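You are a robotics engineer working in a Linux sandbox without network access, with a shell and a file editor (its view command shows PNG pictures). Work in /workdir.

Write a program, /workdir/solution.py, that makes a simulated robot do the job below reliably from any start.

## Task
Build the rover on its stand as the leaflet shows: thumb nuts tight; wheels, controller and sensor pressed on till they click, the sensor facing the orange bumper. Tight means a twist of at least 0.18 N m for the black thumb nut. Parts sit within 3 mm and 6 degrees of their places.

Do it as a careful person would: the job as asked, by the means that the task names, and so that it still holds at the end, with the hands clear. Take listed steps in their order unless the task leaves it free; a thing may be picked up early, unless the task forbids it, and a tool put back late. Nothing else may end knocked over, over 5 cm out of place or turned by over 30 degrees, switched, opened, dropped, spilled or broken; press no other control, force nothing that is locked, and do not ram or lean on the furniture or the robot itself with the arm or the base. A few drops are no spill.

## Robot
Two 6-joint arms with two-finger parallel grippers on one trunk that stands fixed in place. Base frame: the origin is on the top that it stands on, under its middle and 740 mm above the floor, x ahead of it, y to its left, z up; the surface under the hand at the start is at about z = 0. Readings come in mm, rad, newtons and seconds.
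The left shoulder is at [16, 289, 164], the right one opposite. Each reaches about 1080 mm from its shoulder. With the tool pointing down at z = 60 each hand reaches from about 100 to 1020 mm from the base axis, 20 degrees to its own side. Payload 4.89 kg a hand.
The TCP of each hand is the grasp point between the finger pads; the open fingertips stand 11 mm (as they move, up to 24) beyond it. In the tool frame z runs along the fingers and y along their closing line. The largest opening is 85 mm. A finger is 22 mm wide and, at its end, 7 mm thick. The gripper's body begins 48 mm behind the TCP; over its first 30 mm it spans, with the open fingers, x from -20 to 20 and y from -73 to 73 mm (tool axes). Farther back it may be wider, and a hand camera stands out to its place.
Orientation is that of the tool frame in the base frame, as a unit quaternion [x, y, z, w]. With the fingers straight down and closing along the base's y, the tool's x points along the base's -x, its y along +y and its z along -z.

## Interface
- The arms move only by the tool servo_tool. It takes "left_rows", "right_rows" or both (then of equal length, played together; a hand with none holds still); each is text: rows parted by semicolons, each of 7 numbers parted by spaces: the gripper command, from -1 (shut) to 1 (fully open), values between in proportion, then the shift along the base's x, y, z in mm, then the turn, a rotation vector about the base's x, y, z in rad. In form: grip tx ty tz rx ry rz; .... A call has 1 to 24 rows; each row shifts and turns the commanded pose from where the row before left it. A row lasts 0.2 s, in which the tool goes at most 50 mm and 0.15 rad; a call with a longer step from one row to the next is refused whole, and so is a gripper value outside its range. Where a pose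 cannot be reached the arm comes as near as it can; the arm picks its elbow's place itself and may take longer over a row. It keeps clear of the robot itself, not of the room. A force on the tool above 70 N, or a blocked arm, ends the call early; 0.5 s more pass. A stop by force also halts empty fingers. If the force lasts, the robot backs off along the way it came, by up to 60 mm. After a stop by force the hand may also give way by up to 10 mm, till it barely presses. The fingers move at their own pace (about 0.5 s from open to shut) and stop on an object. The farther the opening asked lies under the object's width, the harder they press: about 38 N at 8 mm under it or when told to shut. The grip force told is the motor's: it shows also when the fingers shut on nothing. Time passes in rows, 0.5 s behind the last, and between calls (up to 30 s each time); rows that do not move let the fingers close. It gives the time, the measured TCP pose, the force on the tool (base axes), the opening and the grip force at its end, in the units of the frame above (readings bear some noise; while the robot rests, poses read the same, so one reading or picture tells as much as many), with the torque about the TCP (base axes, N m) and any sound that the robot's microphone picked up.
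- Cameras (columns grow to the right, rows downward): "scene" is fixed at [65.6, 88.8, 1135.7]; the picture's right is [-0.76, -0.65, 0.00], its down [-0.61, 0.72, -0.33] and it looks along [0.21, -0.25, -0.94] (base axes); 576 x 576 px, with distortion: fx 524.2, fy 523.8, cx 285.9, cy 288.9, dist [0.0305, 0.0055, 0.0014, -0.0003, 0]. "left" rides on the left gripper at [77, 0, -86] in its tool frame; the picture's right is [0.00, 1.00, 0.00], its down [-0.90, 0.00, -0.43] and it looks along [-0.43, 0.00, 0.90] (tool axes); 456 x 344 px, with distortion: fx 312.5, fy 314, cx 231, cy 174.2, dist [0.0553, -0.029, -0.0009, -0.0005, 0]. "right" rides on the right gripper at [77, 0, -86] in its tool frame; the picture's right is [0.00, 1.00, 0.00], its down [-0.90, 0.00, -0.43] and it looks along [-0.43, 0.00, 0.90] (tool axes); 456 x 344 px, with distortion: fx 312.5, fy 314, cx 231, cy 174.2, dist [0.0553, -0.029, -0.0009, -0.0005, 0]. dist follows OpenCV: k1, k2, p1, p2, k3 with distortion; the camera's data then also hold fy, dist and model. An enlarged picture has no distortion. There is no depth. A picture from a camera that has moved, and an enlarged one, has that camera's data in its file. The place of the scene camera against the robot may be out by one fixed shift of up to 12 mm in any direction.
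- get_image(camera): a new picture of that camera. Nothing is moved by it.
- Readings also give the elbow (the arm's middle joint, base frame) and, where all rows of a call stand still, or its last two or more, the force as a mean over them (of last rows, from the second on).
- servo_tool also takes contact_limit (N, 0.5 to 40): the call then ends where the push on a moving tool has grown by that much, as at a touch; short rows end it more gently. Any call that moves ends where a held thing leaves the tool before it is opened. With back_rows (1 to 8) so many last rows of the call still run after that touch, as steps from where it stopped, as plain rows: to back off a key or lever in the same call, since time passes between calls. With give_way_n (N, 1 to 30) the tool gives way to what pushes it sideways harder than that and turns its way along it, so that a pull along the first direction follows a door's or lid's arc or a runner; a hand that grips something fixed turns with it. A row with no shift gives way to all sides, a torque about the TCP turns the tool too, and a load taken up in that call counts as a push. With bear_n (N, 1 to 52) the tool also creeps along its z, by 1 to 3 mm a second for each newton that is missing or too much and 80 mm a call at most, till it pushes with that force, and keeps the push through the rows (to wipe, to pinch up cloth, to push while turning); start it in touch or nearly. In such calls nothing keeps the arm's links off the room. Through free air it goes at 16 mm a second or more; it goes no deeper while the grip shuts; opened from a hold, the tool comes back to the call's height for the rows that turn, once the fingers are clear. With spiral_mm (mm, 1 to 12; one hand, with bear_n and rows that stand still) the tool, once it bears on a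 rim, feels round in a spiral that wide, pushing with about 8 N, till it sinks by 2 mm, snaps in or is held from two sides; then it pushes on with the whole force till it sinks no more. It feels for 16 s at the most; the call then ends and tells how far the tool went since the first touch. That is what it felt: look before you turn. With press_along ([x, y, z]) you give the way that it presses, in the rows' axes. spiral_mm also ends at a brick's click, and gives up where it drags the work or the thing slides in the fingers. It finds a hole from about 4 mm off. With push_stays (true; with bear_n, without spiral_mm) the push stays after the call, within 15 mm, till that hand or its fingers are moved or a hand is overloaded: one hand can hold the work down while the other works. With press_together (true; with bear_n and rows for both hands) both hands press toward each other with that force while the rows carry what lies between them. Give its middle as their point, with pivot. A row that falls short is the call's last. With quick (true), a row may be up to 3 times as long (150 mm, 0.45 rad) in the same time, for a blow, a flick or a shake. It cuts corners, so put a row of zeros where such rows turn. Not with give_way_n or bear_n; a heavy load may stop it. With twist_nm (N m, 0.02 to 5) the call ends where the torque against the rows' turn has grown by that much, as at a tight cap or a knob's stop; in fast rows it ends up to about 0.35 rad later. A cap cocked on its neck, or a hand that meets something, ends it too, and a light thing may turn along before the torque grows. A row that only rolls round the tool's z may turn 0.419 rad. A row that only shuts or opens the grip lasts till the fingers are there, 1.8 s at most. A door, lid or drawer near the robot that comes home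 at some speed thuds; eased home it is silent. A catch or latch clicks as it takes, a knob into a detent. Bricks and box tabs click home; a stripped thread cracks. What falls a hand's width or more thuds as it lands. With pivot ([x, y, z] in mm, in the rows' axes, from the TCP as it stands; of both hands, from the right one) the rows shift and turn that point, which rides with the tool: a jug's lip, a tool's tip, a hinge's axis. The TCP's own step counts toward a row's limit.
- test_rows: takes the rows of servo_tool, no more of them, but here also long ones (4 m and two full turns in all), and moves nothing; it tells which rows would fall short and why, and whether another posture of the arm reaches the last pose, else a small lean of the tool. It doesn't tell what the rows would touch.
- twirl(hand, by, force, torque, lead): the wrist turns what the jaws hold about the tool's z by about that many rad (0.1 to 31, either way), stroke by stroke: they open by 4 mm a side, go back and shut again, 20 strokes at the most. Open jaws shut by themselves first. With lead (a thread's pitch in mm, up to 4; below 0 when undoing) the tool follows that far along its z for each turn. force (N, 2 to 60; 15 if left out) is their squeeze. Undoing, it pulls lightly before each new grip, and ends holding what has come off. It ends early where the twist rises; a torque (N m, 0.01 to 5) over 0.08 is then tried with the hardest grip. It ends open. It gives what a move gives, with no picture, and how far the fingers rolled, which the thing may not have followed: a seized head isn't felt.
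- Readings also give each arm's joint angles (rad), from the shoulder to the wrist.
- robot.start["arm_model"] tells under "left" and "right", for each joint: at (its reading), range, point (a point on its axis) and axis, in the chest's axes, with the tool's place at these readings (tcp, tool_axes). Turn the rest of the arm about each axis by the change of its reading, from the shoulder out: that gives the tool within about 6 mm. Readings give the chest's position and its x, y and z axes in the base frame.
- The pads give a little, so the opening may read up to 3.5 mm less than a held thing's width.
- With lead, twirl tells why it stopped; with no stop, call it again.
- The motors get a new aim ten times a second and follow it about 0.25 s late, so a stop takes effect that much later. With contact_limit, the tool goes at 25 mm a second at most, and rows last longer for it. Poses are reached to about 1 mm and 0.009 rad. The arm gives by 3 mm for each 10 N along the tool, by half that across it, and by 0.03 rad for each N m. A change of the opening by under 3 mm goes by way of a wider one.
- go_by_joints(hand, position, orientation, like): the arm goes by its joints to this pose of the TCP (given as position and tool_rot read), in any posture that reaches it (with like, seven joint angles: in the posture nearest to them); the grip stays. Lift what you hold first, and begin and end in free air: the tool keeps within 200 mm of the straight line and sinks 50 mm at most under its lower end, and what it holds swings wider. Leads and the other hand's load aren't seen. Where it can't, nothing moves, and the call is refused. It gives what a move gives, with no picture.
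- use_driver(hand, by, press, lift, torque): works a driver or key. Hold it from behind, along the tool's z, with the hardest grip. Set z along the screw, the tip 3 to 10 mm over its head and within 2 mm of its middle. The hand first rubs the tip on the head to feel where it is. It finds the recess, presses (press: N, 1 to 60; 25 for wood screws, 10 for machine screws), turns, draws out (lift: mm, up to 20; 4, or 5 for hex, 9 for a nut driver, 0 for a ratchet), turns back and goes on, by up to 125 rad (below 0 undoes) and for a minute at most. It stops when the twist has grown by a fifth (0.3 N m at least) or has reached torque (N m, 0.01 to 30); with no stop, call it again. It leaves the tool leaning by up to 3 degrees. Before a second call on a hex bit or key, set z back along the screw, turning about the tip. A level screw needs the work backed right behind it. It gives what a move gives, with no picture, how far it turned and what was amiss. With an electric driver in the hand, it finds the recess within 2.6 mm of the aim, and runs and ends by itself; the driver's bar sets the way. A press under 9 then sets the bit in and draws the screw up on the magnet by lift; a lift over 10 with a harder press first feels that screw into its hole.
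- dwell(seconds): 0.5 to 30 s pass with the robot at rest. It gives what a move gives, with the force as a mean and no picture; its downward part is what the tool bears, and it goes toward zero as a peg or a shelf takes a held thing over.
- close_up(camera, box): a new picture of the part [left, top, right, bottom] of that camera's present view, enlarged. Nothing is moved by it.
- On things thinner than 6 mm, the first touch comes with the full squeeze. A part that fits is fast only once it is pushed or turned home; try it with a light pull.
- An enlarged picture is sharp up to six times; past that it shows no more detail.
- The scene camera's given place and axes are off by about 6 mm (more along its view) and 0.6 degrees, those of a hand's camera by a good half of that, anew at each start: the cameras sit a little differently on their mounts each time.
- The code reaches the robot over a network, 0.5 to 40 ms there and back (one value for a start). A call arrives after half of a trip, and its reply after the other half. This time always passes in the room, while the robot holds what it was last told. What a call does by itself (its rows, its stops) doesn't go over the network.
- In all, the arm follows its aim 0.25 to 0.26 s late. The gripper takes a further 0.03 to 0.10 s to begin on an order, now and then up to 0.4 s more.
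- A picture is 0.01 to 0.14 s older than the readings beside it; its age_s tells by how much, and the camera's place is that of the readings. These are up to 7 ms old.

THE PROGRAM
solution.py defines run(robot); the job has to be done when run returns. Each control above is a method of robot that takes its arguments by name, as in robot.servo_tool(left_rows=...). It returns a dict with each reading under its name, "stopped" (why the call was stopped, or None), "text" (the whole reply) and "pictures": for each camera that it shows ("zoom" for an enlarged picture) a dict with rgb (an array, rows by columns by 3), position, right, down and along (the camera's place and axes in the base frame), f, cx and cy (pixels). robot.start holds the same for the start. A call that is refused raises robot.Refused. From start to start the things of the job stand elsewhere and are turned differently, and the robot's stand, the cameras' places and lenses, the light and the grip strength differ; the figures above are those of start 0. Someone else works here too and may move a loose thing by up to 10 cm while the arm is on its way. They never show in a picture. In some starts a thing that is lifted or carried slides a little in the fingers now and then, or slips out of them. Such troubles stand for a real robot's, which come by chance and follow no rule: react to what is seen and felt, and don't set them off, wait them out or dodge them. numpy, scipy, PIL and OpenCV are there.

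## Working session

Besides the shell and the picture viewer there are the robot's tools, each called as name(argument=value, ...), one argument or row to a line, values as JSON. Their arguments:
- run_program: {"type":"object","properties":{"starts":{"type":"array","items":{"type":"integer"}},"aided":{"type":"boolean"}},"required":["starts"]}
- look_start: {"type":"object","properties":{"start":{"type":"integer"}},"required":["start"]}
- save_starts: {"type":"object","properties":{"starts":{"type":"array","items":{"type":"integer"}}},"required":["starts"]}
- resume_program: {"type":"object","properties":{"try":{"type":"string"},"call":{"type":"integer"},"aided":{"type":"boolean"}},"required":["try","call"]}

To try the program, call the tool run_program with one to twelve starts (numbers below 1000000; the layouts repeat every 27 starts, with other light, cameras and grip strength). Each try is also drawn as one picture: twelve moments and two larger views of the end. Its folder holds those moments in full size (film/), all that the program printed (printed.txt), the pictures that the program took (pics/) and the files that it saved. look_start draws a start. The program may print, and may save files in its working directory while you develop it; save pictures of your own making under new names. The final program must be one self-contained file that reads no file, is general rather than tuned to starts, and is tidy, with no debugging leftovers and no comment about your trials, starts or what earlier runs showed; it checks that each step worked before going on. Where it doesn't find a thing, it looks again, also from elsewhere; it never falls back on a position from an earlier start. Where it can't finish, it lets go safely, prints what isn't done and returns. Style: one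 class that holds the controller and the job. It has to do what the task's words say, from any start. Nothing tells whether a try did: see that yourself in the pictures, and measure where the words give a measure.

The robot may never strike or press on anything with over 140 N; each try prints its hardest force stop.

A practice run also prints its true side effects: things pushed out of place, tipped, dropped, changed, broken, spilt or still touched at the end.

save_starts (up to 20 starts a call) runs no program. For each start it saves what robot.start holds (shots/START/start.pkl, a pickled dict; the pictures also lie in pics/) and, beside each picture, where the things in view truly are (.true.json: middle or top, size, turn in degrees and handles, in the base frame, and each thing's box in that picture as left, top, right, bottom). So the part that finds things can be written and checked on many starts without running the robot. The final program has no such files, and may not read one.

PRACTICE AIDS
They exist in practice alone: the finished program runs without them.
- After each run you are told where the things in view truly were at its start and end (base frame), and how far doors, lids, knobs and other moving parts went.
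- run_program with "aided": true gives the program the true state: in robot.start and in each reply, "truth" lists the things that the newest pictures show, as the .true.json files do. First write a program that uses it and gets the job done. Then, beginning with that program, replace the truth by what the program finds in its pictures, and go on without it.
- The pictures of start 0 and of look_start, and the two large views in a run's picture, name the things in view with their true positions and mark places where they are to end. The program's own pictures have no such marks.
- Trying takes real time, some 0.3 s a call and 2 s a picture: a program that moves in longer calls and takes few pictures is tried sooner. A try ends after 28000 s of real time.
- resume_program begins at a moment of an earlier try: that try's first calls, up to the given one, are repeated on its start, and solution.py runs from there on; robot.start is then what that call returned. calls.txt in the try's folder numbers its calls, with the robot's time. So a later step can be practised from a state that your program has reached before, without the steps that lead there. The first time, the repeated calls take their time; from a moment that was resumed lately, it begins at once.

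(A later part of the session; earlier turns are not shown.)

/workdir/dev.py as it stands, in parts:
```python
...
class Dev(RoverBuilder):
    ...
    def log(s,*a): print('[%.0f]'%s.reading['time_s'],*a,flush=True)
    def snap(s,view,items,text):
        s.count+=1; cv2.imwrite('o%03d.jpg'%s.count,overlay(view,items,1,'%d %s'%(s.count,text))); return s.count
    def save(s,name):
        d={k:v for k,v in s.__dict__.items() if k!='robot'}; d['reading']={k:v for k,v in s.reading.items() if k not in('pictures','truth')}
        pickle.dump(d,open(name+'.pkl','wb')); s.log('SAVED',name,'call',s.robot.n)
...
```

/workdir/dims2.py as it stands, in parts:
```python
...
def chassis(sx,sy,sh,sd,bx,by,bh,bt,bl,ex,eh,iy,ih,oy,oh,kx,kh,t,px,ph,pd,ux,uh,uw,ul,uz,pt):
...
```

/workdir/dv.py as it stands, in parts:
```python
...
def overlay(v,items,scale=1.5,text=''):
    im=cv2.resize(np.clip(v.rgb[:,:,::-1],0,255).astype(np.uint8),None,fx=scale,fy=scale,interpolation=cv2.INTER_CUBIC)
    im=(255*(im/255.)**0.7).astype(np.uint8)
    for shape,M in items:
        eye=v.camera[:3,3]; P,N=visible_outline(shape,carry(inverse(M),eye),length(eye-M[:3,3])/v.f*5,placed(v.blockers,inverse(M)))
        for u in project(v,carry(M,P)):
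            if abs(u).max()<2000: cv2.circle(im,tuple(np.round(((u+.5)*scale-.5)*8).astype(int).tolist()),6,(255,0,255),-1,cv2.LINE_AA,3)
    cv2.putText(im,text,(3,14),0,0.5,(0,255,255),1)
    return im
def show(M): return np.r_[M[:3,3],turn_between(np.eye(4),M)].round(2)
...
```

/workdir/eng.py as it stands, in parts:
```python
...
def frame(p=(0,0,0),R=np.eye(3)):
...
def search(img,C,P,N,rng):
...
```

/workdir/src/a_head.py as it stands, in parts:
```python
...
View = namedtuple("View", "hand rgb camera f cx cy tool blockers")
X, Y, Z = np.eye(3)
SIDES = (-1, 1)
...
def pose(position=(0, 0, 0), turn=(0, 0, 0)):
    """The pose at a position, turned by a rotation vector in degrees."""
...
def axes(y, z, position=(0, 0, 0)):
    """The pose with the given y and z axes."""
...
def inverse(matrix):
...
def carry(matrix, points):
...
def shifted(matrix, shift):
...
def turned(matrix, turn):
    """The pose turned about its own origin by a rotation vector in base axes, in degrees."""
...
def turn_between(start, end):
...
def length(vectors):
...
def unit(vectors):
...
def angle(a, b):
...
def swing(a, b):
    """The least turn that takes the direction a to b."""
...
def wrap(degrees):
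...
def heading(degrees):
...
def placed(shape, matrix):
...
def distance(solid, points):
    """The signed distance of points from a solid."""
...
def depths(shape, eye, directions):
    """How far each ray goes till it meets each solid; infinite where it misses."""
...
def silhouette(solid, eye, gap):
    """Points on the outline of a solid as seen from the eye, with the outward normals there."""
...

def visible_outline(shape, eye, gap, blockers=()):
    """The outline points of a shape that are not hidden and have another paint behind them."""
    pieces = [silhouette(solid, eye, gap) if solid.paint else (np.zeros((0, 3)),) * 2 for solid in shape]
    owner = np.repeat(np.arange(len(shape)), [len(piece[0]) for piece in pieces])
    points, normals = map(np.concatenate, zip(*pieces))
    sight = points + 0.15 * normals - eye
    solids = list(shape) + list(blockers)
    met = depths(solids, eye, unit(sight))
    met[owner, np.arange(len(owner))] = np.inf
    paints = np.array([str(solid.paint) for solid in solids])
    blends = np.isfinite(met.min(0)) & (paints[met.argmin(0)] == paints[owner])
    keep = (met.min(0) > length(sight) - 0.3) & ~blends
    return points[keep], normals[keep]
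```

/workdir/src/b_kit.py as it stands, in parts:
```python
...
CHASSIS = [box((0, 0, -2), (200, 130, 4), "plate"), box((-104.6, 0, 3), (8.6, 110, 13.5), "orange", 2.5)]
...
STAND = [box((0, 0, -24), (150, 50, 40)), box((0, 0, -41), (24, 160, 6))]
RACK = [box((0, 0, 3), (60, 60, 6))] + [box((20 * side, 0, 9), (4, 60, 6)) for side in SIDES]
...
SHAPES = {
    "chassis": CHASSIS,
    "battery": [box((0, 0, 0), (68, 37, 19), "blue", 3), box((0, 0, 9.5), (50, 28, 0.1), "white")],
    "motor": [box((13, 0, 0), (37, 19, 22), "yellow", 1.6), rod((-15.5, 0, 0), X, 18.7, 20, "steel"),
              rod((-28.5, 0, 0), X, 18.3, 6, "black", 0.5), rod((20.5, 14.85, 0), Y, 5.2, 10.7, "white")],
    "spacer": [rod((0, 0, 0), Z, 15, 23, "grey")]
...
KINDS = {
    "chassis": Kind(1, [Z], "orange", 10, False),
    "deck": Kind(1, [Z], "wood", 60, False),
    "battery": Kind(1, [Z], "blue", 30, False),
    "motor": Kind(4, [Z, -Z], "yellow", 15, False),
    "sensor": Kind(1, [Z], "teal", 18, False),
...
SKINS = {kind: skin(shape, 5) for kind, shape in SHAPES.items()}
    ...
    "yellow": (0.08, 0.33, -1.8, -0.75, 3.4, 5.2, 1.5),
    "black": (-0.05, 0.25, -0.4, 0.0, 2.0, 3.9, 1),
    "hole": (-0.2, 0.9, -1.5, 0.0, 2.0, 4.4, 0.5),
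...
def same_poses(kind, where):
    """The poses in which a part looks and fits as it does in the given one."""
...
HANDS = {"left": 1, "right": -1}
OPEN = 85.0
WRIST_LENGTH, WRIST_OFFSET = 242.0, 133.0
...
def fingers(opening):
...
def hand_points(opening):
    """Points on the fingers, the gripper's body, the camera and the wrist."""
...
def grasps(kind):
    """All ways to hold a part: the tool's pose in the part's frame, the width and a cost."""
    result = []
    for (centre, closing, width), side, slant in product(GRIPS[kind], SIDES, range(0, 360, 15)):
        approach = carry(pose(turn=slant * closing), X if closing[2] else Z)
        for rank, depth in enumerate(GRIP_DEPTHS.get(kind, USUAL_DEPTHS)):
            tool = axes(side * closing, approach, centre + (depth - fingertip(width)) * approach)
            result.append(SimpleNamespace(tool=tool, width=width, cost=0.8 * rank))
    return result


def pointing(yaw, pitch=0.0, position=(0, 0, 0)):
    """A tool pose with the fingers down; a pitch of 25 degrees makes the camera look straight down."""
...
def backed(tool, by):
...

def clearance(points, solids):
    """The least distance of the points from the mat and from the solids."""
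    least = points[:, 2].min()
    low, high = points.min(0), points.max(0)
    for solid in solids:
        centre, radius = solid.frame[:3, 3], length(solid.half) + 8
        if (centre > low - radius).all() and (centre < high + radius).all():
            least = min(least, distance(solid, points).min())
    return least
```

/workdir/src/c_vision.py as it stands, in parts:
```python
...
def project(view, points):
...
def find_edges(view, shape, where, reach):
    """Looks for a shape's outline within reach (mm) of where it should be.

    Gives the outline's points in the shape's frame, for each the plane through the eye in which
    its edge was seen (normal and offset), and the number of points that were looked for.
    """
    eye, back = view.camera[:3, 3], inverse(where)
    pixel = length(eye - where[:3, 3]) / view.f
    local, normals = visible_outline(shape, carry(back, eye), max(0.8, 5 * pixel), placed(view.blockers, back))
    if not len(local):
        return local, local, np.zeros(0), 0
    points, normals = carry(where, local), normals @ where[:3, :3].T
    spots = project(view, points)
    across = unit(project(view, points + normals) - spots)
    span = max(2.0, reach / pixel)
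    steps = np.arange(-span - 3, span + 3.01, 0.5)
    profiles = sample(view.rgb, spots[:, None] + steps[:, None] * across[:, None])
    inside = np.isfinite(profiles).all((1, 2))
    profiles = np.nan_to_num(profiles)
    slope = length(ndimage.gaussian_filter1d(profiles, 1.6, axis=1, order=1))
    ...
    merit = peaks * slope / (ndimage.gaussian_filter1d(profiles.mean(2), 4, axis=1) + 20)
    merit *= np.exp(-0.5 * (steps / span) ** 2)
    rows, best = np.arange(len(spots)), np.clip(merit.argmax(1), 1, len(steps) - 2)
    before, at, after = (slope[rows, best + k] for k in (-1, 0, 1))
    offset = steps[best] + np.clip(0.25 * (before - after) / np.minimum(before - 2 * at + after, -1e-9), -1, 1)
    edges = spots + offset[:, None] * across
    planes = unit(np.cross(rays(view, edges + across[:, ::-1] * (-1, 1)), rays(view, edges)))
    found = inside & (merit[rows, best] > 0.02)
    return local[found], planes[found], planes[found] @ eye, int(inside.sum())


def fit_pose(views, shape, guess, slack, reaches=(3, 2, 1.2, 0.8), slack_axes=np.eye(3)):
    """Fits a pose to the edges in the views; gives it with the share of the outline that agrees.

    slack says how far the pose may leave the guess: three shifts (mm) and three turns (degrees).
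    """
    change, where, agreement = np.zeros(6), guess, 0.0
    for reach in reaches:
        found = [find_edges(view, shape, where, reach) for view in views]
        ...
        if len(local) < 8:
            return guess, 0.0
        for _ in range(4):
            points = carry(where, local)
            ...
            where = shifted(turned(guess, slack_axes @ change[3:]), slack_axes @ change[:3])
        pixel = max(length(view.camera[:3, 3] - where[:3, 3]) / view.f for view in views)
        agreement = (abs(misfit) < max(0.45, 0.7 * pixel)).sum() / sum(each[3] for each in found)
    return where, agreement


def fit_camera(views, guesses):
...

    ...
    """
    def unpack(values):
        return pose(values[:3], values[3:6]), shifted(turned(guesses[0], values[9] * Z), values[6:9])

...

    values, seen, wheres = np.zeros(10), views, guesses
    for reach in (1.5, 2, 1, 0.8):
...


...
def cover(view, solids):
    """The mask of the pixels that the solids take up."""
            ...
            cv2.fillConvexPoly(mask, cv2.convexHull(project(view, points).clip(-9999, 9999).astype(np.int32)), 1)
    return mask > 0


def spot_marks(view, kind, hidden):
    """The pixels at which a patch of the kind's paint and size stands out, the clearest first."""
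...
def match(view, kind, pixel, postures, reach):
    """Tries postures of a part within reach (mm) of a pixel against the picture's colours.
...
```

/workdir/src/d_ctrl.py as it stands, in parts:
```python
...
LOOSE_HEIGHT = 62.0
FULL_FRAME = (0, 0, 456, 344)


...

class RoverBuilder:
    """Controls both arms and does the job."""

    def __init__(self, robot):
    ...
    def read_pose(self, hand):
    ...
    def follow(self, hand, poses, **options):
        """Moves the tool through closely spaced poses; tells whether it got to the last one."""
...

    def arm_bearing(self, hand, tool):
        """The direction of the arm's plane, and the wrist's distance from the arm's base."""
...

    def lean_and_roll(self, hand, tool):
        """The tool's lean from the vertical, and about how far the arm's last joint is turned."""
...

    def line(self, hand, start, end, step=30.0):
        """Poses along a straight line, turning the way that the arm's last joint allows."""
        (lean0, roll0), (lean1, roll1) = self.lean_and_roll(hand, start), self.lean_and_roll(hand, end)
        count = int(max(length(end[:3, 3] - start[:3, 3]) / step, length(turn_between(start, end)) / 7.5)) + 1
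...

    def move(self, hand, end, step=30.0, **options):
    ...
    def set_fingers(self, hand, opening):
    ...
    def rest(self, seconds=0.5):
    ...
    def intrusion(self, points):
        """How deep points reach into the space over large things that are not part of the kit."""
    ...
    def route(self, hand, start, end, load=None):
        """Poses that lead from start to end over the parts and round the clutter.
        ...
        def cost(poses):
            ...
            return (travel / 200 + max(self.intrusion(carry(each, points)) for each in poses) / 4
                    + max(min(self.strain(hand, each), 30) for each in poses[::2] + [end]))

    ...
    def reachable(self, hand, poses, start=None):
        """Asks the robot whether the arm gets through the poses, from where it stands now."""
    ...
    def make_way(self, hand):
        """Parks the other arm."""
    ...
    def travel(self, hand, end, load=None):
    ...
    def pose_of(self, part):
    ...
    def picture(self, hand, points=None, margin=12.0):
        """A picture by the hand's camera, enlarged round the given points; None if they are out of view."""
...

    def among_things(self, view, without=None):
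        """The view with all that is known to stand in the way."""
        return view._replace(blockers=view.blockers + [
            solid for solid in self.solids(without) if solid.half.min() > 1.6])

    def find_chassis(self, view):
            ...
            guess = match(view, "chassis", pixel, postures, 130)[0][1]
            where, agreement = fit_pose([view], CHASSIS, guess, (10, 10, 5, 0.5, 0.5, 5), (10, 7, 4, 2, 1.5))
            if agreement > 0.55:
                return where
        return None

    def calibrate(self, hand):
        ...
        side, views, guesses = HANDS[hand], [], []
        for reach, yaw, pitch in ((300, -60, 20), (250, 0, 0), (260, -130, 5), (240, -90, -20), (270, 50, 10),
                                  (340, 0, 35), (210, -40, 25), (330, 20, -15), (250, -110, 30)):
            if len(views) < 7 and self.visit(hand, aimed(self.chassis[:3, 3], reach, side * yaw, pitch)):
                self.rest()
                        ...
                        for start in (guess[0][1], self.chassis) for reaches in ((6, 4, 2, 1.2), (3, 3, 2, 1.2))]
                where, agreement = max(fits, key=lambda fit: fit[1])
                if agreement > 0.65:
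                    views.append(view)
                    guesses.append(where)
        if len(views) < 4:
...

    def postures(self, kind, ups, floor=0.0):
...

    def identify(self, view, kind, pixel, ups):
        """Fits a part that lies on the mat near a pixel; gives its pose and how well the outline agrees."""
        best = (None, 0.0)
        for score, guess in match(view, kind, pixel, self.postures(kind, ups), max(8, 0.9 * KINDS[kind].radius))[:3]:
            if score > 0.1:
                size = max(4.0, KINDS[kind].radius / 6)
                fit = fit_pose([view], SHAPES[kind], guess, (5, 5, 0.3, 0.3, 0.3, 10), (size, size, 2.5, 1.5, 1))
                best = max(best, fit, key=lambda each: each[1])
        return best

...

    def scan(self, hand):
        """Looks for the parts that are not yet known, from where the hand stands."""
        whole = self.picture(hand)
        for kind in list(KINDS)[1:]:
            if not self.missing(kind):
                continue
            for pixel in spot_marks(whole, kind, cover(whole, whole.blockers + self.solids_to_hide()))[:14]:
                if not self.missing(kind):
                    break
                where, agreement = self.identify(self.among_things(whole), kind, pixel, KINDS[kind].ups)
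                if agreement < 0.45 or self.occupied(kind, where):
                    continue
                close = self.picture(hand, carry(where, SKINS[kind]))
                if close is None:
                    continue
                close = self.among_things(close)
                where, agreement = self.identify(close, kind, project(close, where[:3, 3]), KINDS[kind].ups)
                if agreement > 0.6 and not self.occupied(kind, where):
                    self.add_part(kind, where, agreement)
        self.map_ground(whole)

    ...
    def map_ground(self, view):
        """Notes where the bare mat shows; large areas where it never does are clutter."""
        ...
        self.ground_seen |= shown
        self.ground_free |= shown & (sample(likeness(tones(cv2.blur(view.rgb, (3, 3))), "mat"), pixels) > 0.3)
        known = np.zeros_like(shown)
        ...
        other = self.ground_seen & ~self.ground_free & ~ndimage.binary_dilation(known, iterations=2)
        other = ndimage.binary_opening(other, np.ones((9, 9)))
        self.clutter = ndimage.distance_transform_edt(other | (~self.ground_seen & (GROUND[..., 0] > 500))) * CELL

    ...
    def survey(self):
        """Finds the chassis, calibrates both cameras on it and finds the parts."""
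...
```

View /workdir/tmp/a.png

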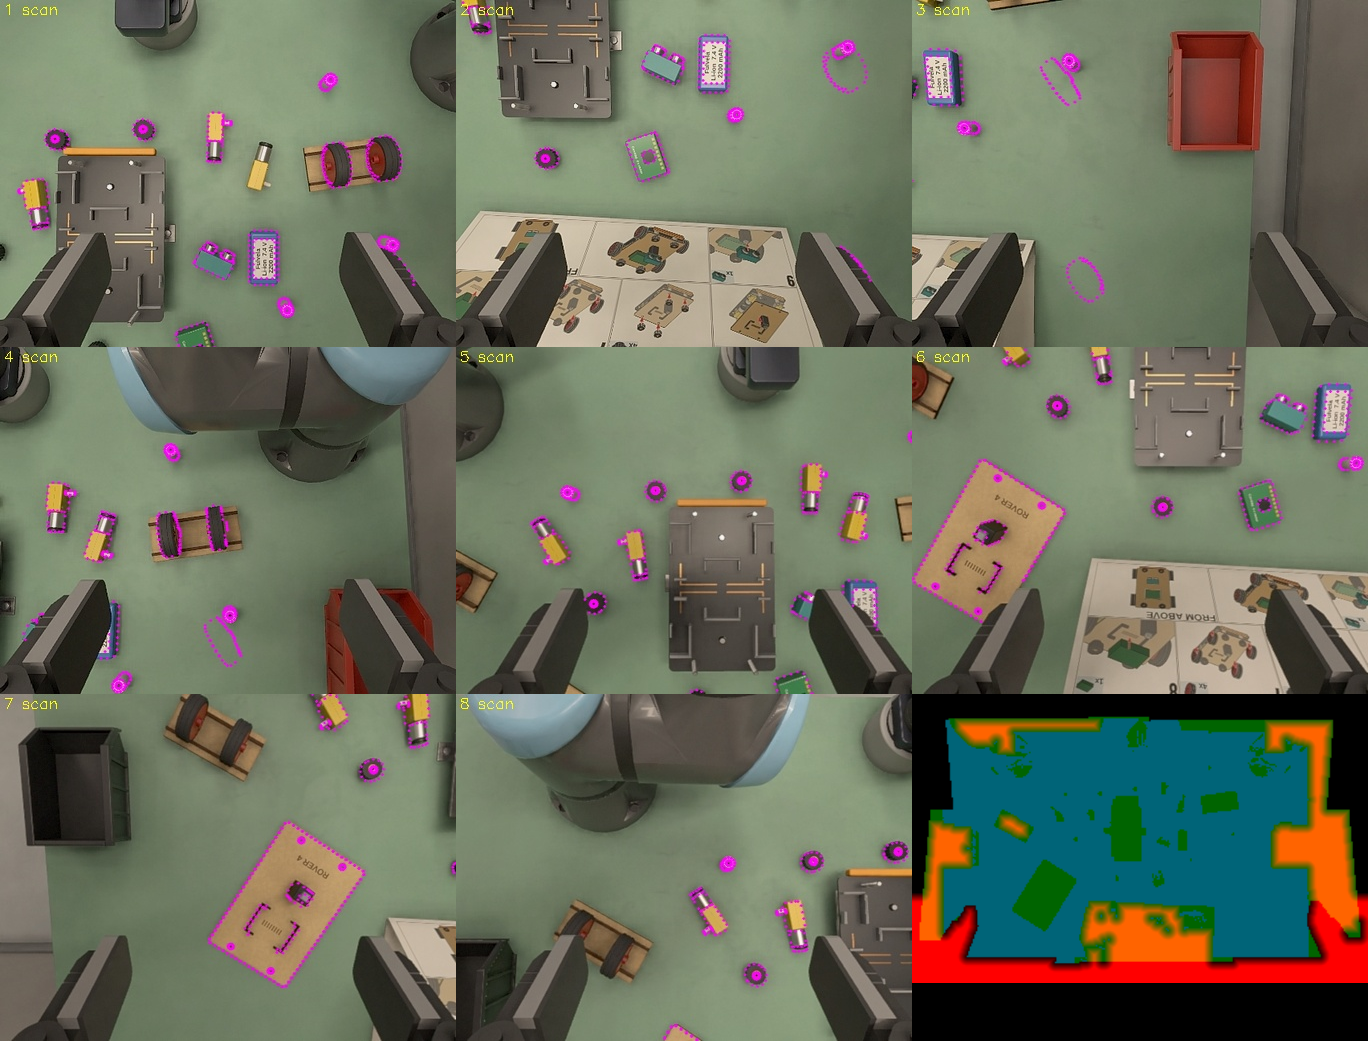

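```bash
cd /workdir && cat > ed.py <<'E'
import re
def sub(f,a,b,n=1):
    p='/workdir/'+f; s=open(p).read()
    assert s.count(a)>=1,('missing',a[:60])
    assert n==0 or s.count(a)==n,('count',s.count(a),a[:60])
    open(p,'w').write(s.replace(a,b))
def func(f,name,new):
    """replace a top-level function or method by name"""
    p='/workdir/'+f; s=open(p).read()
    m=re.search(r'^( *)def %s\(.*?(?=^\s*\n(?:\1(?:def |@|# ---|class )| {0,%d}\S)|\Z)'%(name,0),s,re.S|re.M); assert m,name
    open(p,'w').write(s[:m.start()]+new.strip('\n')+'\n'*bool(new.strip())+s[m.end():])
E
python3 - <<'E'
from ed import *
func('src/a_head.py','visible_outline','''
def visible_outline(shape, eye, gap, blockers=()):
    """The outline points of a shape that have another paint behind them, and which are not blocked."""
    pieces = [silhouette(solid, eye, gap) if solid.paint else (np.zeros((0, 3)),) * 2 for solid in shape]
    owner = np.repeat(np.arange(len(shape)), [len(piece[0]) for piece in pieces])
    points, normals = map(np.concatenate, zip(*pieces))
    sight = points + 0.15 * normals - eye
    met = depths(shape, eye, unit(sight))
    met[owner, np.arange(len(owner))] = np.inf
    paints = np.array([str(solid.paint) for solid in shape])
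    blends = np.isfinite(met.min(0)) & (paints[met.argmin(0)] == paints[owner])
    keep = (met.min(0) > length(sight) - 0.3) & ~blends
    blocked = depths(blockers, eye, unit(sight[keep])).min(0, initial=np.inf) < length(sight[keep]) - 0.3
    return points[keep], normals[keep], ~blocked
''')
sub('src/a_head.py','X, Y, Z = np.eye(3)','Fit = namedtuple("Fit", "pose agreement shown")\nX, Y, Z = np.eye(3)')
f='src/c_vision.py'
sub(f,'''its edge was seen (normal and offset), and the number of points that were looked for.''','''its edge was seen (normal and offset), the number of points in sight and the number of all.''')
sub(f,'''    local, normals = visible_outline(shape, carry(back, eye), max(0.8, 5 * pixel), placed(view.blockers, back))
    if not len(local):
        return local, local, np.zeros(0), 0
''','''    local, normals, clear = visible_outline(shape, carry(back, eye), max(0.8, 5 * pixel), placed(view.blockers, back))
    local, normals = local[clear], normals[clear]
    if not len(local):
        return local, local, np.zeros(0), 0, len(clear)
''')
sub(f,'planes[found] @ eye, int(inside.sum())','planes[found] @ eye, int(inside.sum()), len(clear)')
sub(f,'"""Fits a pose to the edges in the views; gives it with the share of the outline that agrees.','"""Fits a pose to the edges in the views; tells what share of the outline is in sight and agrees.')
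sub(f,'change, where, agreement = np.zeros(6), guess, 0.0','change, where = np.zeros(6), guess')
sub(f,'return guess, 0.0','return Fit(guess, 0.0, 0.0)')
sub(f,'''        pixel = max(length(view.camera[:3, 3] - where[:3, 3]) / view.f for view in views)
        agreement = (abs(misfit) < max(0.45, 0.7 * pixel)).sum() / sum(each[3] for each in found)
    return where, agreement''','''    pixel = max(length(view.camera[:3, 3] - where[:3, 3]) / view.f for view in views)
    in_sight, total = (sum(each[k] for each in found) for k in (3, 4))
    return Fit(where, (abs(misfit) < max(0.45, 0.7 * pixel)).sum() / in_sight, in_sight / total)''')
sub(f,'shifted(turned(guesses[0], values[9] * Z), values[6:9])','shifted(turned(level, values[9] * Z), values[6:9])')
sub(f,'    values, seen, wheres','    level = turned(guesses[0], swing(guesses[0][:3, 2], Z))\n    values, seen, wheres')
sub(f,'    return mask > 0','    return cv2.dilate(mask, np.ones((5, 5), np.uint8)) > 0')
sub('dv.py',"P,N=visible_outline(shape,carry(inverse(M),eye),length(eye-M[:3,3])/v.f*5,placed(v.blockers,inverse(M)))","P,N,c=visible_outline(shape,carry(inverse(M),eye),length(eye-M[:3,3])/v.f*7,placed(v.blockers,inverse(M))); P=P[c]")
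sub('src/b_kit.py','"black": (-0.05, 0.25, -0.4, 0.0, 2.0, 3.9, 1)','"black": (-0.03, 0.25, -0.4, 0.0, 2.0, 4.15, 1)')
f='src/d_ctrl.py'
func(f,'arm_bearing','''
    def arm_bearing(self, hand, tools):
        """The direction of the arm's plane, and the wrist's place as seen from the arm's base."""
        wrist = (tools[..., :3, 3] - WRIST_LENGTH * tools[..., :3, 2] - self.bases[hand]) * (1, 1, 0)
        offset = HANDS[hand] * np.arcsin(np.minimum(1, WRIST_OFFSET / length(wrist)))
        return np.degrees(np.arctan2(wrist[..., 1], wrist[..., 0]) + offset), wrist
''')
func(f,'lean_and_roll','''
    def roll(self, hand, tools):
        """About how far the arm's last joint is turned in these tool poses."""
        x, z = tools[..., :3, 0], tools[..., :3, 2]
        upright = -(x + x[..., 2:] / np.maximum(1 - z[..., 2:], 1e-6) * z)
        return wrap(np.degrees(np.arctan2(upright[..., 1], upright[..., 0])) - self.arm_bearing(hand, tools)[0])
''')
sub(f,'(lean0, roll0), (lean1, roll1) = self.lean_and_roll(hand, start), self.lean_and_roll(hand, end)','(lean0, roll0), (lean1, roll1) = ((swing(-Z, tool[:3, 2]), self.roll(hand, tool)) for tool in (start, end))')
func(f,'strain','''
    def strain(self, hand, tools):
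        """A cost for how awkward tool poses are for an arm."""
        base, roll, wrist = self.bases[hand], self.roll(hand, tools), self.arm_bearing(hand, tools)[1]
        lean, radius = np.degrees(np.arccos(np.clip(-tools[..., 2, 2], -1, 1))), length(wrist)
        from_pole = length(base + wrist * np.clip(-wrist @ base / radius ** 2, 0, 1)[..., None])
        from_base = length(tools[..., :2, 3] - base[:2])
        cost = (0.05 * lean + (roll / 200) ** 2 + np.maximum(0, 270 - radius) / 30 + np.maximum(0, 230 - from_base) / 60
                + np.maximum(0, -HANDS[hand] * tools[..., 1, 3] - 100) / 100 + np.maximum(0, 190 - from_pole) / 25)
        return np.where((abs(roll) > 165) | (radius < WRIST_OFFSET + 15) | (radius > 790) | (lean > 62), np.inf, cost)
''')
sub(f,'+ max(min(self.strain(hand, each), 30) for each in poses[::2] + [end]))','+ min(self.strain(hand, np.array(poses)).max(), 30))')
sub(f,'''            where, agreement = fit_pose([view], CHASSIS, guess, (10, 10, 5, 0.5, 0.5, 5), (10, 7, 4, 2, 1.5))
            if agreement > 0.55:
                return where''','''            fit = fit_pose([view], CHASSIS, guess, (10, 10, 5, 0.2, 0.2, 5), (10, 7, 4, 2, 1.5))
            if fit.agreement > 0.55 and fit.shown > 0.5:
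                return fit.pose''')
sub(f,'''                where, agreement = max(fits, key=lambda fit: fit[1])
                if agreement > 0.65:
                    views.append(view)
                    guesses.append(where)''','''                fit = max(fits, key=lambda each: each.agreement)
                if fit.agreement > 0.65:
                    views.append(view)
                    guesses.append(fit.pose)''')
sub(f,'''((300, -60, 20), (250, 0, 0), (260, -130, 5), (240, -90, -20), (270, 50, 10),
                                  (340, 0, 35), (210, -40, 25), (330, 20, -15), (250, -110, 30)):
            if len(views) < 7''','''((270, 50, 10), (250, 0, 0), (340, 0, 35), (210, -50, 25), (240, -90, -20),
                                  (260, -130, 5), (300, -60, 15), (330, 20, -15), (250, -110, 30)):
            if len(views) < 6''')
func(f,'identify','''
    def identify(self, view, kind, pixel, ups):
        """Fits a part that lies on the mat near a pixel."""
        size, fits = max(4.0, KINDS[kind].radius / 6), [Fit(None, 0.0, 0.0)]
        for score, guess in match(view, kind, pixel, self.postures(kind, ups), max(8, 0.9 * KINDS[kind].radius))[:3]:
            if score > 0.1:
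                fits.append(fit_pose([view], SHAPES[kind], guess, (5, 5, 0.3, 0.3, 0.3, 10), (size, size, 2.5, 1.5, 1)))
        return max(fits, key=quality)
''')
func(f,'missing','''
    def missing(self, kind, least=0.0):
        """How many parts of a kind have not been seen at least that well."""
        return KINDS[kind].count - sum(part.kind == kind and part.quality >= least for part in self.parts)
''')
func(f,'scan','''
    def scan(self, hand):
        """Looks for the parts that are not yet surely known, from where the hand stands."""
        whole = self.picture(hand)
        for kind in (kind for kind in list(KINDS)[1:] if self.missing(kind, SURE)):
            hidden = cover(whole, whole.blockers + self.bulk(SURE))
            for pixel in spot_marks(whole, kind, hidden)[:14]:
                fit = self.identify(self.among_things(whole), kind, pixel, KINDS[kind].ups)
                if quality(fit) < 0.4 or self.occupied(kind, fit.pose, self.bulk(SURE)):
                    continue
                close = self.picture(hand, carry(fit.pose, SKINS[kind]))
                if close is not None:
                    pixel = project(close, fit.pose[:3, 3])
                    self.add_part(kind, self.identify(self.among_things(close), kind, pixel, KINDS[kind].ups))
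                if not self.missing(kind, SURE):
                    break
        self.map_ground(whole)
''')
func(f,'solids_to_hide','''
    def bulk(self, least=0.0, without=None):
        """The larger solids of the chassis and of the parts that were seen at least that well."""
        things = [solid for part in self.parts if part.quality >= least and part is not without and part is not self.held
                  for solid in placed(SHAPES[part.kind], self.pose_of(part))]
        return [solid for solid in things + placed(CHASSIS + STAND, self.chassis) if solid.half.min() > 1.6]
''')
func(f,'among_things','''
    def among_things(self, view, without=None):
        """The view with all that is known to stand in the way."""
        return view._replace(blockers=view.blockers + self.bulk(SURE, without))
''')
func(f,'occupied','''
    @staticmethod
    def occupied(kind, where, solids):
        """Whether a part in this pose would lie inside one of the solids."""
        return clearance(carry(where, 0.6 * SKINS[kind][::4]), solids) < -1.0
''')
func(f,'add_part','''
    def add_part(self, kind, fit):
        """Takes a find in; of rival finds, the better seen ones stay."""
        if quality(fit) < 0.55 or self.occupied(kind, fit.pose, self.bulk(min(quality(fit), SURE))):
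            return
        self.parts = [part for part in self.parts if part.quality >= SURE
                      or not self.occupied(kind, fit.pose, placed(SHAPES[part.kind], part.pose))]
        self.parts.append(SimpleNamespace(kind=kind, pose=fit.pose, quality=quality(fit), seat=None))
        if self.missing(kind) < 0:
            self.forget(min((part for part in self.parts if part.kind == kind and part.seat is None),
                            key=lambda part: part.quality))
        if kind == "wheel" and fit.pose[2, 3] > 31:
            self.racks += placed(RACK, axes(unit(fit.pose[:3, 2] * (1, 1, 0)), Z, fit.pose[:3, 3] * (1, 1, 0)))

    def forget(self, part):
        self.parts = [other for other in self.parts if other is not part]
''')
sub(f,'"mat"), pixels) > 0.3)','"mat"), pixels) > 0.6)')
sub(f,'other = ndimage.binary_opening(other, np.ones((9, 9)))','''other = ndimage.binary_opening(ndimage.binary_closing(other, np.ones((4, 4))), np.ones((10, 10)))
        other = ndimage.binary_closing(other, np.ones((15, 15)))''')
sub(f,'''

class RoverBuilder''','''

def quality(fit):
    """How well a part was seen, from 0 to 1."""
    return fit.agreement * min(1.0, fit.shown / 0.6)


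class RoverBuilder''')
sub(f,'FULL_FRAME = (0, 0, 456, 344)','FULL_FRAME = (0, 0, 456, 344)\nSURE = 0.74')
sub('src/b_kit.py','''    return result


def pointing''','''    return result


def pointing''')
E
cat > src/e_job.py <<'E'

    # ------------------------------------------------------------ planning

    def crowding(self, tool, width, solids, gaps):
        """A cost for how near the hand comes to things, and the widest of the finger gaps that fits."""
        if carry(tool, hand_points(width))[:, 2].min() < 1.0:
            return np.inf, 0
        for rank, gap in enumerate(gaps):
            points = carry(tool, hand_points(min(width + gap, OPEN)))
            room = min(distance_to(points, solids), 6)
            if room > (2.0 if gap != gaps[-1] else 0.9):
                return 0.7 * rank + (6 - room) ** 2 / 10 + self.intrusion(points) / 8, min(width + gap, OPEN)
        return np.inf, 0

    def plans(self, part, targets, way, accepts=None):
        """Yields ways to take a part to one of the targets (pose, cost), the best first.

        A plan that the caller marks as refused at its "pick" or "place" end makes similar ones dearer.
        """
        holds = [hold for hold in grasps(part.kind) if -(part.pose @ hold.tool)[2, 2] > 0.45]
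        holds = [hold for hold in holds if accepts is None or accepts(hold)]
        if not holds or not targets:
            return
        names, solids = list(HANDS), self.solids(without=part)
        tools = np.array([hold.tool for hold in holds])
        picks, places = part.pose @ tools, np.array([target for target, _ in targets]) @ tools[:, None]
        costs = np.array([self.strain(hand, picks)[:, None] + self.strain(hand, places) + 0.3 * (hand in self.parked)
                          for hand in names])
        costs += np.array([hold.cost for hold in holds])[:, None] + [cost for _, cost in targets]
        known = {}

        def crowding(tool, width, gaps):
            key = (tuple(tool.round(2).ravel()), gaps)
            if key not in known:
                known[key] = self.crowding(tool, width, solids, gaps)
            return known[key]

        for _ in range(30):
            best = SimpleNamespace(cost=np.inf)
            for index in np.argsort(costs, axis=None):
                h, k, t = np.unravel_index(index, costs.shape)
                if costs[h, k, t] >= best.cost or len(known) > 2500:
                    break
                width = holds[k].width
                at_pick, opening = crowding(picks[k], width, (14, 6))
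                if costs[h, k, t] + at_pick >= best.cost:
                    continue
                at_place, release = crowding(places[k, t], width, (8, 4))
                if costs[h, k, t] + at_pick + at_place < best.cost:
                    best = SimpleNamespace(
                        cost=costs[h, k, t] + at_pick + at_place, hand=names[h], part=part, hold=tools[k], width=width,
                        opening=opening, release=release, target=targets[t][0], way=way, refused=None)
            if best.cost == np.inf:
                return
            yield best
            ends = picks[:, None] if best.refused == "pick" else places
            bad = (part.pose if best.refused == "pick" else best.target) @ best.hold
            alike = (ends[..., :3, :3] * bad[:3, :3]).sum((-1, -2)) > 1 + 2 * np.cos(np.radians(35))
            costs[names.index(best.hand)] += 0.3 + 4.0 * (alike & (length(ends[..., :3, 3] - bad[:3, 3]) < 60))

    def first_reachable(self, plans):
        """The first plan that the arm can carry out, or None."""
        for plan in plans:
            hand, pick, place = plan.hand, plan.part.pose @ plan.hold, plan.target @ plan.hold
            self.make_way(hand)
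            lookout, raised = backed(pick, LOOK_BACK), shifted(pick, 60 * Z)
            there = self.route(hand, self.aim[hand], lookout) + [pick] * 6 + [raised]
            if not self.reachable(hand, there):
                plan.refused = "pick"
            elif not self.reachable(hand, there + self.route(hand, raised, shifted(place, -15 * plan.way))
                                    + [place] * 8 + [backed(place, 50)]):
                plan.refused = "place"
            else:
                return plan
        return None

    def way_out(self, plan, tool):
        """The sideways shift that frees a held part from under an overhang, so that it can be lifted."""
        points = np.r_[carry(plan.part.pose, SKINS[plan.part.kind]), carry(tool, hand_points(plan.width))]
        solids = self.solids(without=plan.part)
        needed = min(1.0, distance_to(points + 3 * Z, solids) - 0.3)

        def room(shift):
            stops = [shift / 2 + 3 * Z] + [shift + rise * Z for rise in range(3, 70, 6)]
            return min(distance_to(points + stop, solids) for stop in stops)

        shifts = [0 * Z] + [size * heading(a) for size in (8, 16, 28, 45) for a in range(0, 360, 45)]
        return next((shift for shift in shifts if room(shift) >= needed), 0 * Z)

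    # ------------------------------------------------------------ handling parts

    def sight(self, hand, part):
        """Measures a loose part anew; tells whether it still lies about where it did."""
        view = self.picture(hand, carry(part.pose, SKINS[part.kind]))
        if view is None:
            return False
        view = self.among_things(view, part)
        fit = max((fit_pose([view], SHAPES[part.kind], part.pose, (4, 4, 0.3, 0.3, 0.3, 4), reaches)
                   for reaches in ((5, 3, 1.5, 0.8), (2, 1.5, 0.8))), key=quality)
        self.trace("sight", view, part.kind, fit, part.pose)
        if quality(fit) < 0.55:
            return False
        part.pose = fit.pose
        return True

    def pick(self, plan):
        """Grips the plan's part and lifts it clear; tells whether the hand then holds it."""
        hand, part = plan.hand, plan.part
        self.opening[hand] = OPEN
        if not self.travel(hand, backed(part.pose @ plan.hold, LOOK_BACK)):
            return False
        self.rest()
        if not self.sight(hand, part):
            self.forget(part)
            return False
        tool = part.pose @ plan.hold
        self.opening[hand] = plan.opening
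        near = backed(tool, 45)
        arrived = self.follow(hand, self.line(hand, self.aim[hand], near, 15) + [near])
        if not (arrived and self.move(hand, tool, 5, contact_limit=10)):
            self.withdraw(hand)
            return False
        tool = self.settle(hand, tool, 0.6).tool
        if abs(self.set_fingers(hand, max(plan.width - 12, 0)) - plan.width + 1) > 3:
            self.set_fingers(hand, plan.opening)
            self.withdraw(hand)
            return False
        grip = inverse(tool) @ part.pose
        plan.grip = shifted(grip, ((inverse(plan.hold) - grip)[1, 3]) * Y)
        shift = self.way_out(plan, tool)
        self.held = part
        if shift.any():
            self.move(hand, shifted(self.aim[hand], 3 * Z), 3)
            self.move(hand, shifted(self.aim[hand], shift), 5, contact_limit=10)
        self.move(hand, shifted(self.aim[hand], 25 * Z), 9)
        return True

    def withdraw(self, hand, by=60):
        self.move(hand, backed(self.aim[hand], by), 15)

    def settle(self, hand, goal, tolerance, points=None):
        """Nudges the tool till it truly stands at the goal; gives the last view."""
        points = carry(goal, [(-30, -30, 20), (30, 30, 20)]) if points is None else points
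        for attempt in range(4):
            view = self.picture(hand, points)
            miss = goal[:3, 3] - view.tool[:3, 3]
            twist = turn_between(view.tool, goal)
            if attempt == 3 or (length(miss) < tolerance and length(twist) < 0.25):
                return view
            target = shifted(turned(self.aim[hand], twist), miss)
            self.follow(hand, self.line(hand, self.aim[hand], target, 5) + [target] * 2)

    def check_chassis(self, hand):
        """Measures the chassis anew, as it has some play on its stand."""
        view = self.picture(hand)
        if self.held is not None:
            view = view._replace(blockers=view.blockers + placed(SHAPES[self.held.kind], self.held.pose))
        shape = CHASSIS + [solid for part in self.parts if part.seat is not None
                           for solid in placed(SHAPES[part.kind], part.seat.where)]
        fit = fit_pose([view], shape, self.chassis, (1, 1, 0.3, 0.05, 0.05, 0.5), (2, 1.2, 0.8))
        self.trace("chassis", view, shape, fit, self.chassis)
        if fit.agreement > 0.5:
            self.chassis = turned(fit.pose, swing(fit.pose[:3, 2], Z))

    def check_grip(self, plan):
        """Measures how the part sits in the fingers."""
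        kind = plan.part.kind
        view = self.picture(plan.hand, carry(self.aim[plan.hand] @ plan.grip, SKINS[kind]), 6)
        guess = view.tool @ plan.grip
        fit = fit_pose([view], SHAPES[kind], guess, (0.4, 0.4, 0.4, 0.4, 1, 0.4), (2, 1.2, 0.8), view.tool[:3, :3])
        self.trace("grip", view, kind, fit, guess)
        plan.part.pose = fit.pose
        plan.grip = inverse(view.tool) @ fit.pose
        return fit

    def hover(self, plan, seat):
        """Brings the held part to just before its seat."""
        hand, where = plan.hand, inverse(self.chassis) @ plan.target

        def goal(gap):
            return shifted(self.chassis @ where, -(seat.entry + gap) * plan.way) @ inverse(plan.grip)

        self.travel(hand, goal(12), carry(plan.grip, SKINS[plan.part.kind]))
        self.rest()
        self.check_grip(plan)
        self.check_chassis(hand)
        self.follow(hand, self.line(hand, self.aim[hand], goal(2.5), 4) + [goal(2.5)] * 2)
        view = self.settle(hand, goal(2.5), 0.35)
        self.trace_miss(goal(2.5), view.tool)
        return goal(-seat.entry)

    def plan_for(self, seat):
        targets = [(target, 0.0) for target in same_poses(seat.kind, self.chassis @ seat.where)]
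        accepts = (lambda hold: hold.tool[2, 2] < -0.999) if seat.kind == "nut" else None
        way = self.chassis[:3, :3] @ seat.way
        parts = [part for part in self.parts if part.kind == seat.kind and part.seat is None]
        options = [(next(self.plans(part, targets, way, accepts), None), part) for part in parts]
        for _, part in sorted((each for each in options if each[0]), key=lambda each: each[0].cost):
            plan = self.first_reachable(self.plans(part, targets, way, accepts))
            if plan:
                return plan
        return None

    def trace(self, *a):
        pass

    def trace_miss(self, *a):
        pass
E
python3 - <<'E'
from ed import *
func('src/b_kit.py','clearance','''
def distance_to(points, solids):
    """The least distance of the points from the solids, where that is under 8 mm."""
    least = 8.0
    low, high = points.min(0), points.max(0)
    for solid in solids:
        centre, extent = solid.frame[:3, 3], abs(solid.frame[:3, :3]) @ solid.half + 8
        if (centre + extent > low).all() and (centre - extent < high).all():
            near = points[(abs(points - centre) < extent).all(1)]
            least = distance(solid, near).min(initial=least)
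    return least
''')
sub('src/d_ctrl.py','clearance(carry','distance_to(carry')
sub('src/d_ctrl.py','SURE = 0.74','SURE = 0.74\nLOOK_BACK = 85.0')
sub('dev.py','''    def save(s,name):''','''    def trace(s,tag,view,kind,fit,guess):
        n=s.snap(view,[(SHAPES[kind] if isinstance(kind,str) else kind,fit.pose)],tag)
        A=view.tool[:3,:3] if tag=='grip' else np.eye(3)
        s.log(' ',tag,'o%d'%n,'a%.2f s%.2f'%(fit.agreement,fit.shown),(fit.pose[:3,3]-guess[:3,3])@A,turn_between(guess,fit.pose)@A)
    def trace_miss(s,goal,tool): s.log('  miss',goal[:3,3]-tool[:3,3])
    def add_part(s,kind,fit):
        if fit.pose is not None: s.log('  found',kind,fit.pose[:3,3].round(1),round(quality(fit),2))
        super().add_part(kind,fit)
    def calibrate(s,h):
        r=super().calibrate(h); s.log('cal',h,r,show(s.correction[h]),show(s.chassis)); return r
    def first_reachable(s,plans):
        p=super().first_reachable(plans)
        if p:
            a,b=p.part.pose@p.hold,p.target@p.hold
            s.log('PLAN',p.part.kind,p.hand,'cost %.1f'%p.cost,'from',p.part.pose[:3,3].round(),'lean %.0f %.0f roll %.0f %.0f'%(angle(a[:3,2],-Z),angle(b[:3,2],-Z),s.roll(p.hand,a),s.roll(p.hand,b)),'tcp',p.hold[:3,3].round(1),'w',p.width,p.opening,p.release)
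        return p
    def state(s,h,tag=''):
        r=s.reading; s.log('  ',tag,carry(inverse(s.chassis),r[h+'_position']).round(1),'F',r[h+'_force'],'T',r[h+'_torque'],'o',r[h+'_opening'],r[h+'_gripper_force'])
    def save(s,name):''')
E
./build.sh
cat > solution.py <<'E'
import sys
sys.path.insert(0,'/workdir')
from dev import *
def run(robot):
    b=Dev(robot); ok=b.survey(); b.save('survey')
    for k,step in enumerate(b.steps[:4]):
        for seat in step:
            plan=b.plan_for(seat)
            if not plan or not b.pick(plan): print('FAIL',seat.name); return
            h=plan.hand; end=b.hover(plan,seat)
            b.move(h,shifted(b.aim[h],plan.way*(seat.entry+2.5+3)),3,contact_limit=12)
            b.state(h,'in'); b.log('   depth left',(end[:3,3]-b.read_pose(h)[:3,3])@plan.way)
            b.set_fingers(h,plan.release); b.held=None; plan.part.seat=seat; plan.part.quality=1; seat.part=plan.part
            b.withdraw(h,70); b.opening[h]=OPEN; b.set_fingers(h,OPEN)
            w=b.chassis@seat.where; v=b.among_things(b.picture(h,carry(w,SKINS[seat.kind])),plan.part)
            b.trace('seat',v,seat.kind,fit_pose([v],SHAPES[seat.kind],w,(1,1,1,1,1,1)),w)
        b.save('step%d'%k)
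    print('cpu',time.process_time())
E
```

```text
(no output)
```

run_program(
  starts=[1],
)

```text
start 1: the program ran to its end; ended at 205 s after 249 calls; force stops 0; side effects: none; picture: runs/013_start1/film.png
truly, at the start (base frame, mm): yellow gear motor middle [173.0, 81.0, 11.0], turned -3.0 degrees; yellow gear motor middle [211.0, 140.0, 11.0], turned 164.0 degrees; yellow gear motor middle [262.0, -163.0, 11.0], turned 9.0 degrees; yellow gear motor middle [245.0, -278.0, 11.0], turned -147.0 degrees; blue battery pack middle [330.0, 139.0, 10.0], turned 89.0 degrees; wooden deck middle [508.0, -318.0, 26.0], turned -123.0 degrees; white spacer middle [394.0, 168.0, 12.0], turned -91.0 degrees; white spacer middle [179.0, -248.0, 12.0], turned -116.0 degrees; white spacer middle [97.0, 227.0, 12.0], turned -120.0 degrees; white spacer middle [312.0, 305.0, 12.0], turned -150.0 degrees; rover wheel middle [210.0, 227.0, 34.0], turned 8.0 degrees; rover wheel middle [202.0, 286.0, 34.0], turned -172.0 degrees; rover wheel middle [299.0, -387.0, 34.0], turned -29.0 degrees; rover wheel middle [270.0, -440.0, 34.0], turned 151.0 degrees; black thumb nut middle [324.0, -213.0, 9.0], turned -93.0 degrees; black thumb nut middle [162.0, -19.0, 9.0], turned 10.0 degrees
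truly, at the end (base frame, mm): yellow gear motor middle [254.0, 6.0, 55.0], turned 0.0 degrees; yellow gear motor middle [254.0, -107.0, 55.0], turned 0.0 degrees; yellow gear motor middle [262.0, -163.0, 11.0], turned 9.0 degrees; blue battery pack middle [299.0, -50.0, 54.0], turned 91.0 degrees; wooden deck middle [508.0, -318.0, 26.0], turned -123.0 degrees; white spacer middle [394.0, 168.0, 12.0], turned -91.0 degrees; white spacer middle [97.0, 227.0, 12.0], turned -120.0 degrees; white spacer middle [312.0, 305.0, 12.0], turned -150.0 degrees; rover wheel middle [210.0, 227.0, 34.0], turned 8.0 degrees; rover wheel middle [202.0, 286.0, 34.0], turned -172.0 degrees; rover wheel middle [270.0, -440.0, 34.0], turned 151.0 degrees; black thumb nut middle [324.0, -213.0, 9.0], turned -93.0 degrees; black thumb nut middle [162.0, -19.0, 9.0], turned 10.0 degrees; black thumb nut middle [176.0, -133.0, 9.0], turned 122.0 degrees; black thumb nut middle [452.0, -77.0, 9.0], turned -28.0 degrees; green controller middle [449.0, 53.0, 9.0], turned 18.0 degrees
ches the last pose from here)
   test: right hand would fall short: row 19, 20, 21, 22, 23 (row 19: the arm would meet the robot's body; short by 31.0 mm and 0.0 rad; another posture of the arm reaches the last pose)
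   test: right hand would fall short: row 21, 22, 23 (row 21: the arm would meet the robot's body; short by 16.0 mm and 0.0 rad; another posture of the arm reaches the last pose)
   test: left hand would fall short: row 19, 20, 21, 22, 23, 24 (row 19: the arm would meet the other arm; short by 51.0 mm and 0.087 rad; no clear posture reaches the last pose from here)
   test: right hand would fall short: row 16, 17, 18, 19, 20, 21 (row 16: the arm would meet the robot's body; short by 12.0 mm and 0.0 rad; another posture of the arm reaches the last pose)
   test: right hand would fall short: row 18, 19, 20, 21, 22, 23 (row 18: the arm would meet the robot's body; short by 31.0 mm and 0.0 rad; another posture of the arm reaches the last pose)
   test: left hand would fall short: row 18, 19, 20, 21, 22, 23, 24 (row 18: the arm would meet the other arm; short by 22.0 mm and 0.052 rad; no clear posture reaches the last pose from here)
   test: left hand would fall short: row 19, 20, 21, 22, 23, 24 (row 19: the arm would meet the other arm; short by 43.0 mm and 0.227 rad; no clear posture reaches the last pose from here)
   test: right hand would fall short: row 19, 20, 21, 22, 23 (row 19: the arm would meet the robot's body; short by 31.0 mm and 0.0 rad; another posture of the arm reaches the last pose)
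   test: left hand would fall short: row 19, 20, 21, 22, 23, 24 (row 19: the arm would meet the other arm; short by 51.0 mm and 0.087 rad; no clear posture reaches the last pose from here)
   test: right hand would fall short: row 21, 22, 23 (row 21: the arm would meet the robot's body; short by 16.0 mm and 0.0 rad; another posture of the arm reaches the last pose)
   test: right hand would fall short: row 16, 17, 18, 19, 20, 21 (row 16: the arm would meet the robot's body; short by 12.0 mm and 0.0 rad; another posture of the arm reaches the last pose)
   test: right hand would fall short: row 18, 19, 20, 21, 22, 23 (row 18: the arm would meet the robot's body; short by 31.0 mm and 0.0 rad; another posture of the arm reaches the last pose)
   test: left hand would fall short: row 18, 19, 20, 21, 22, 23, 24 (row 18: the arm would meet the other arm; short by 22.0 mm and 0.052 rad; no clear posture reaches the last pose from here)
FAIL rear left motor
```

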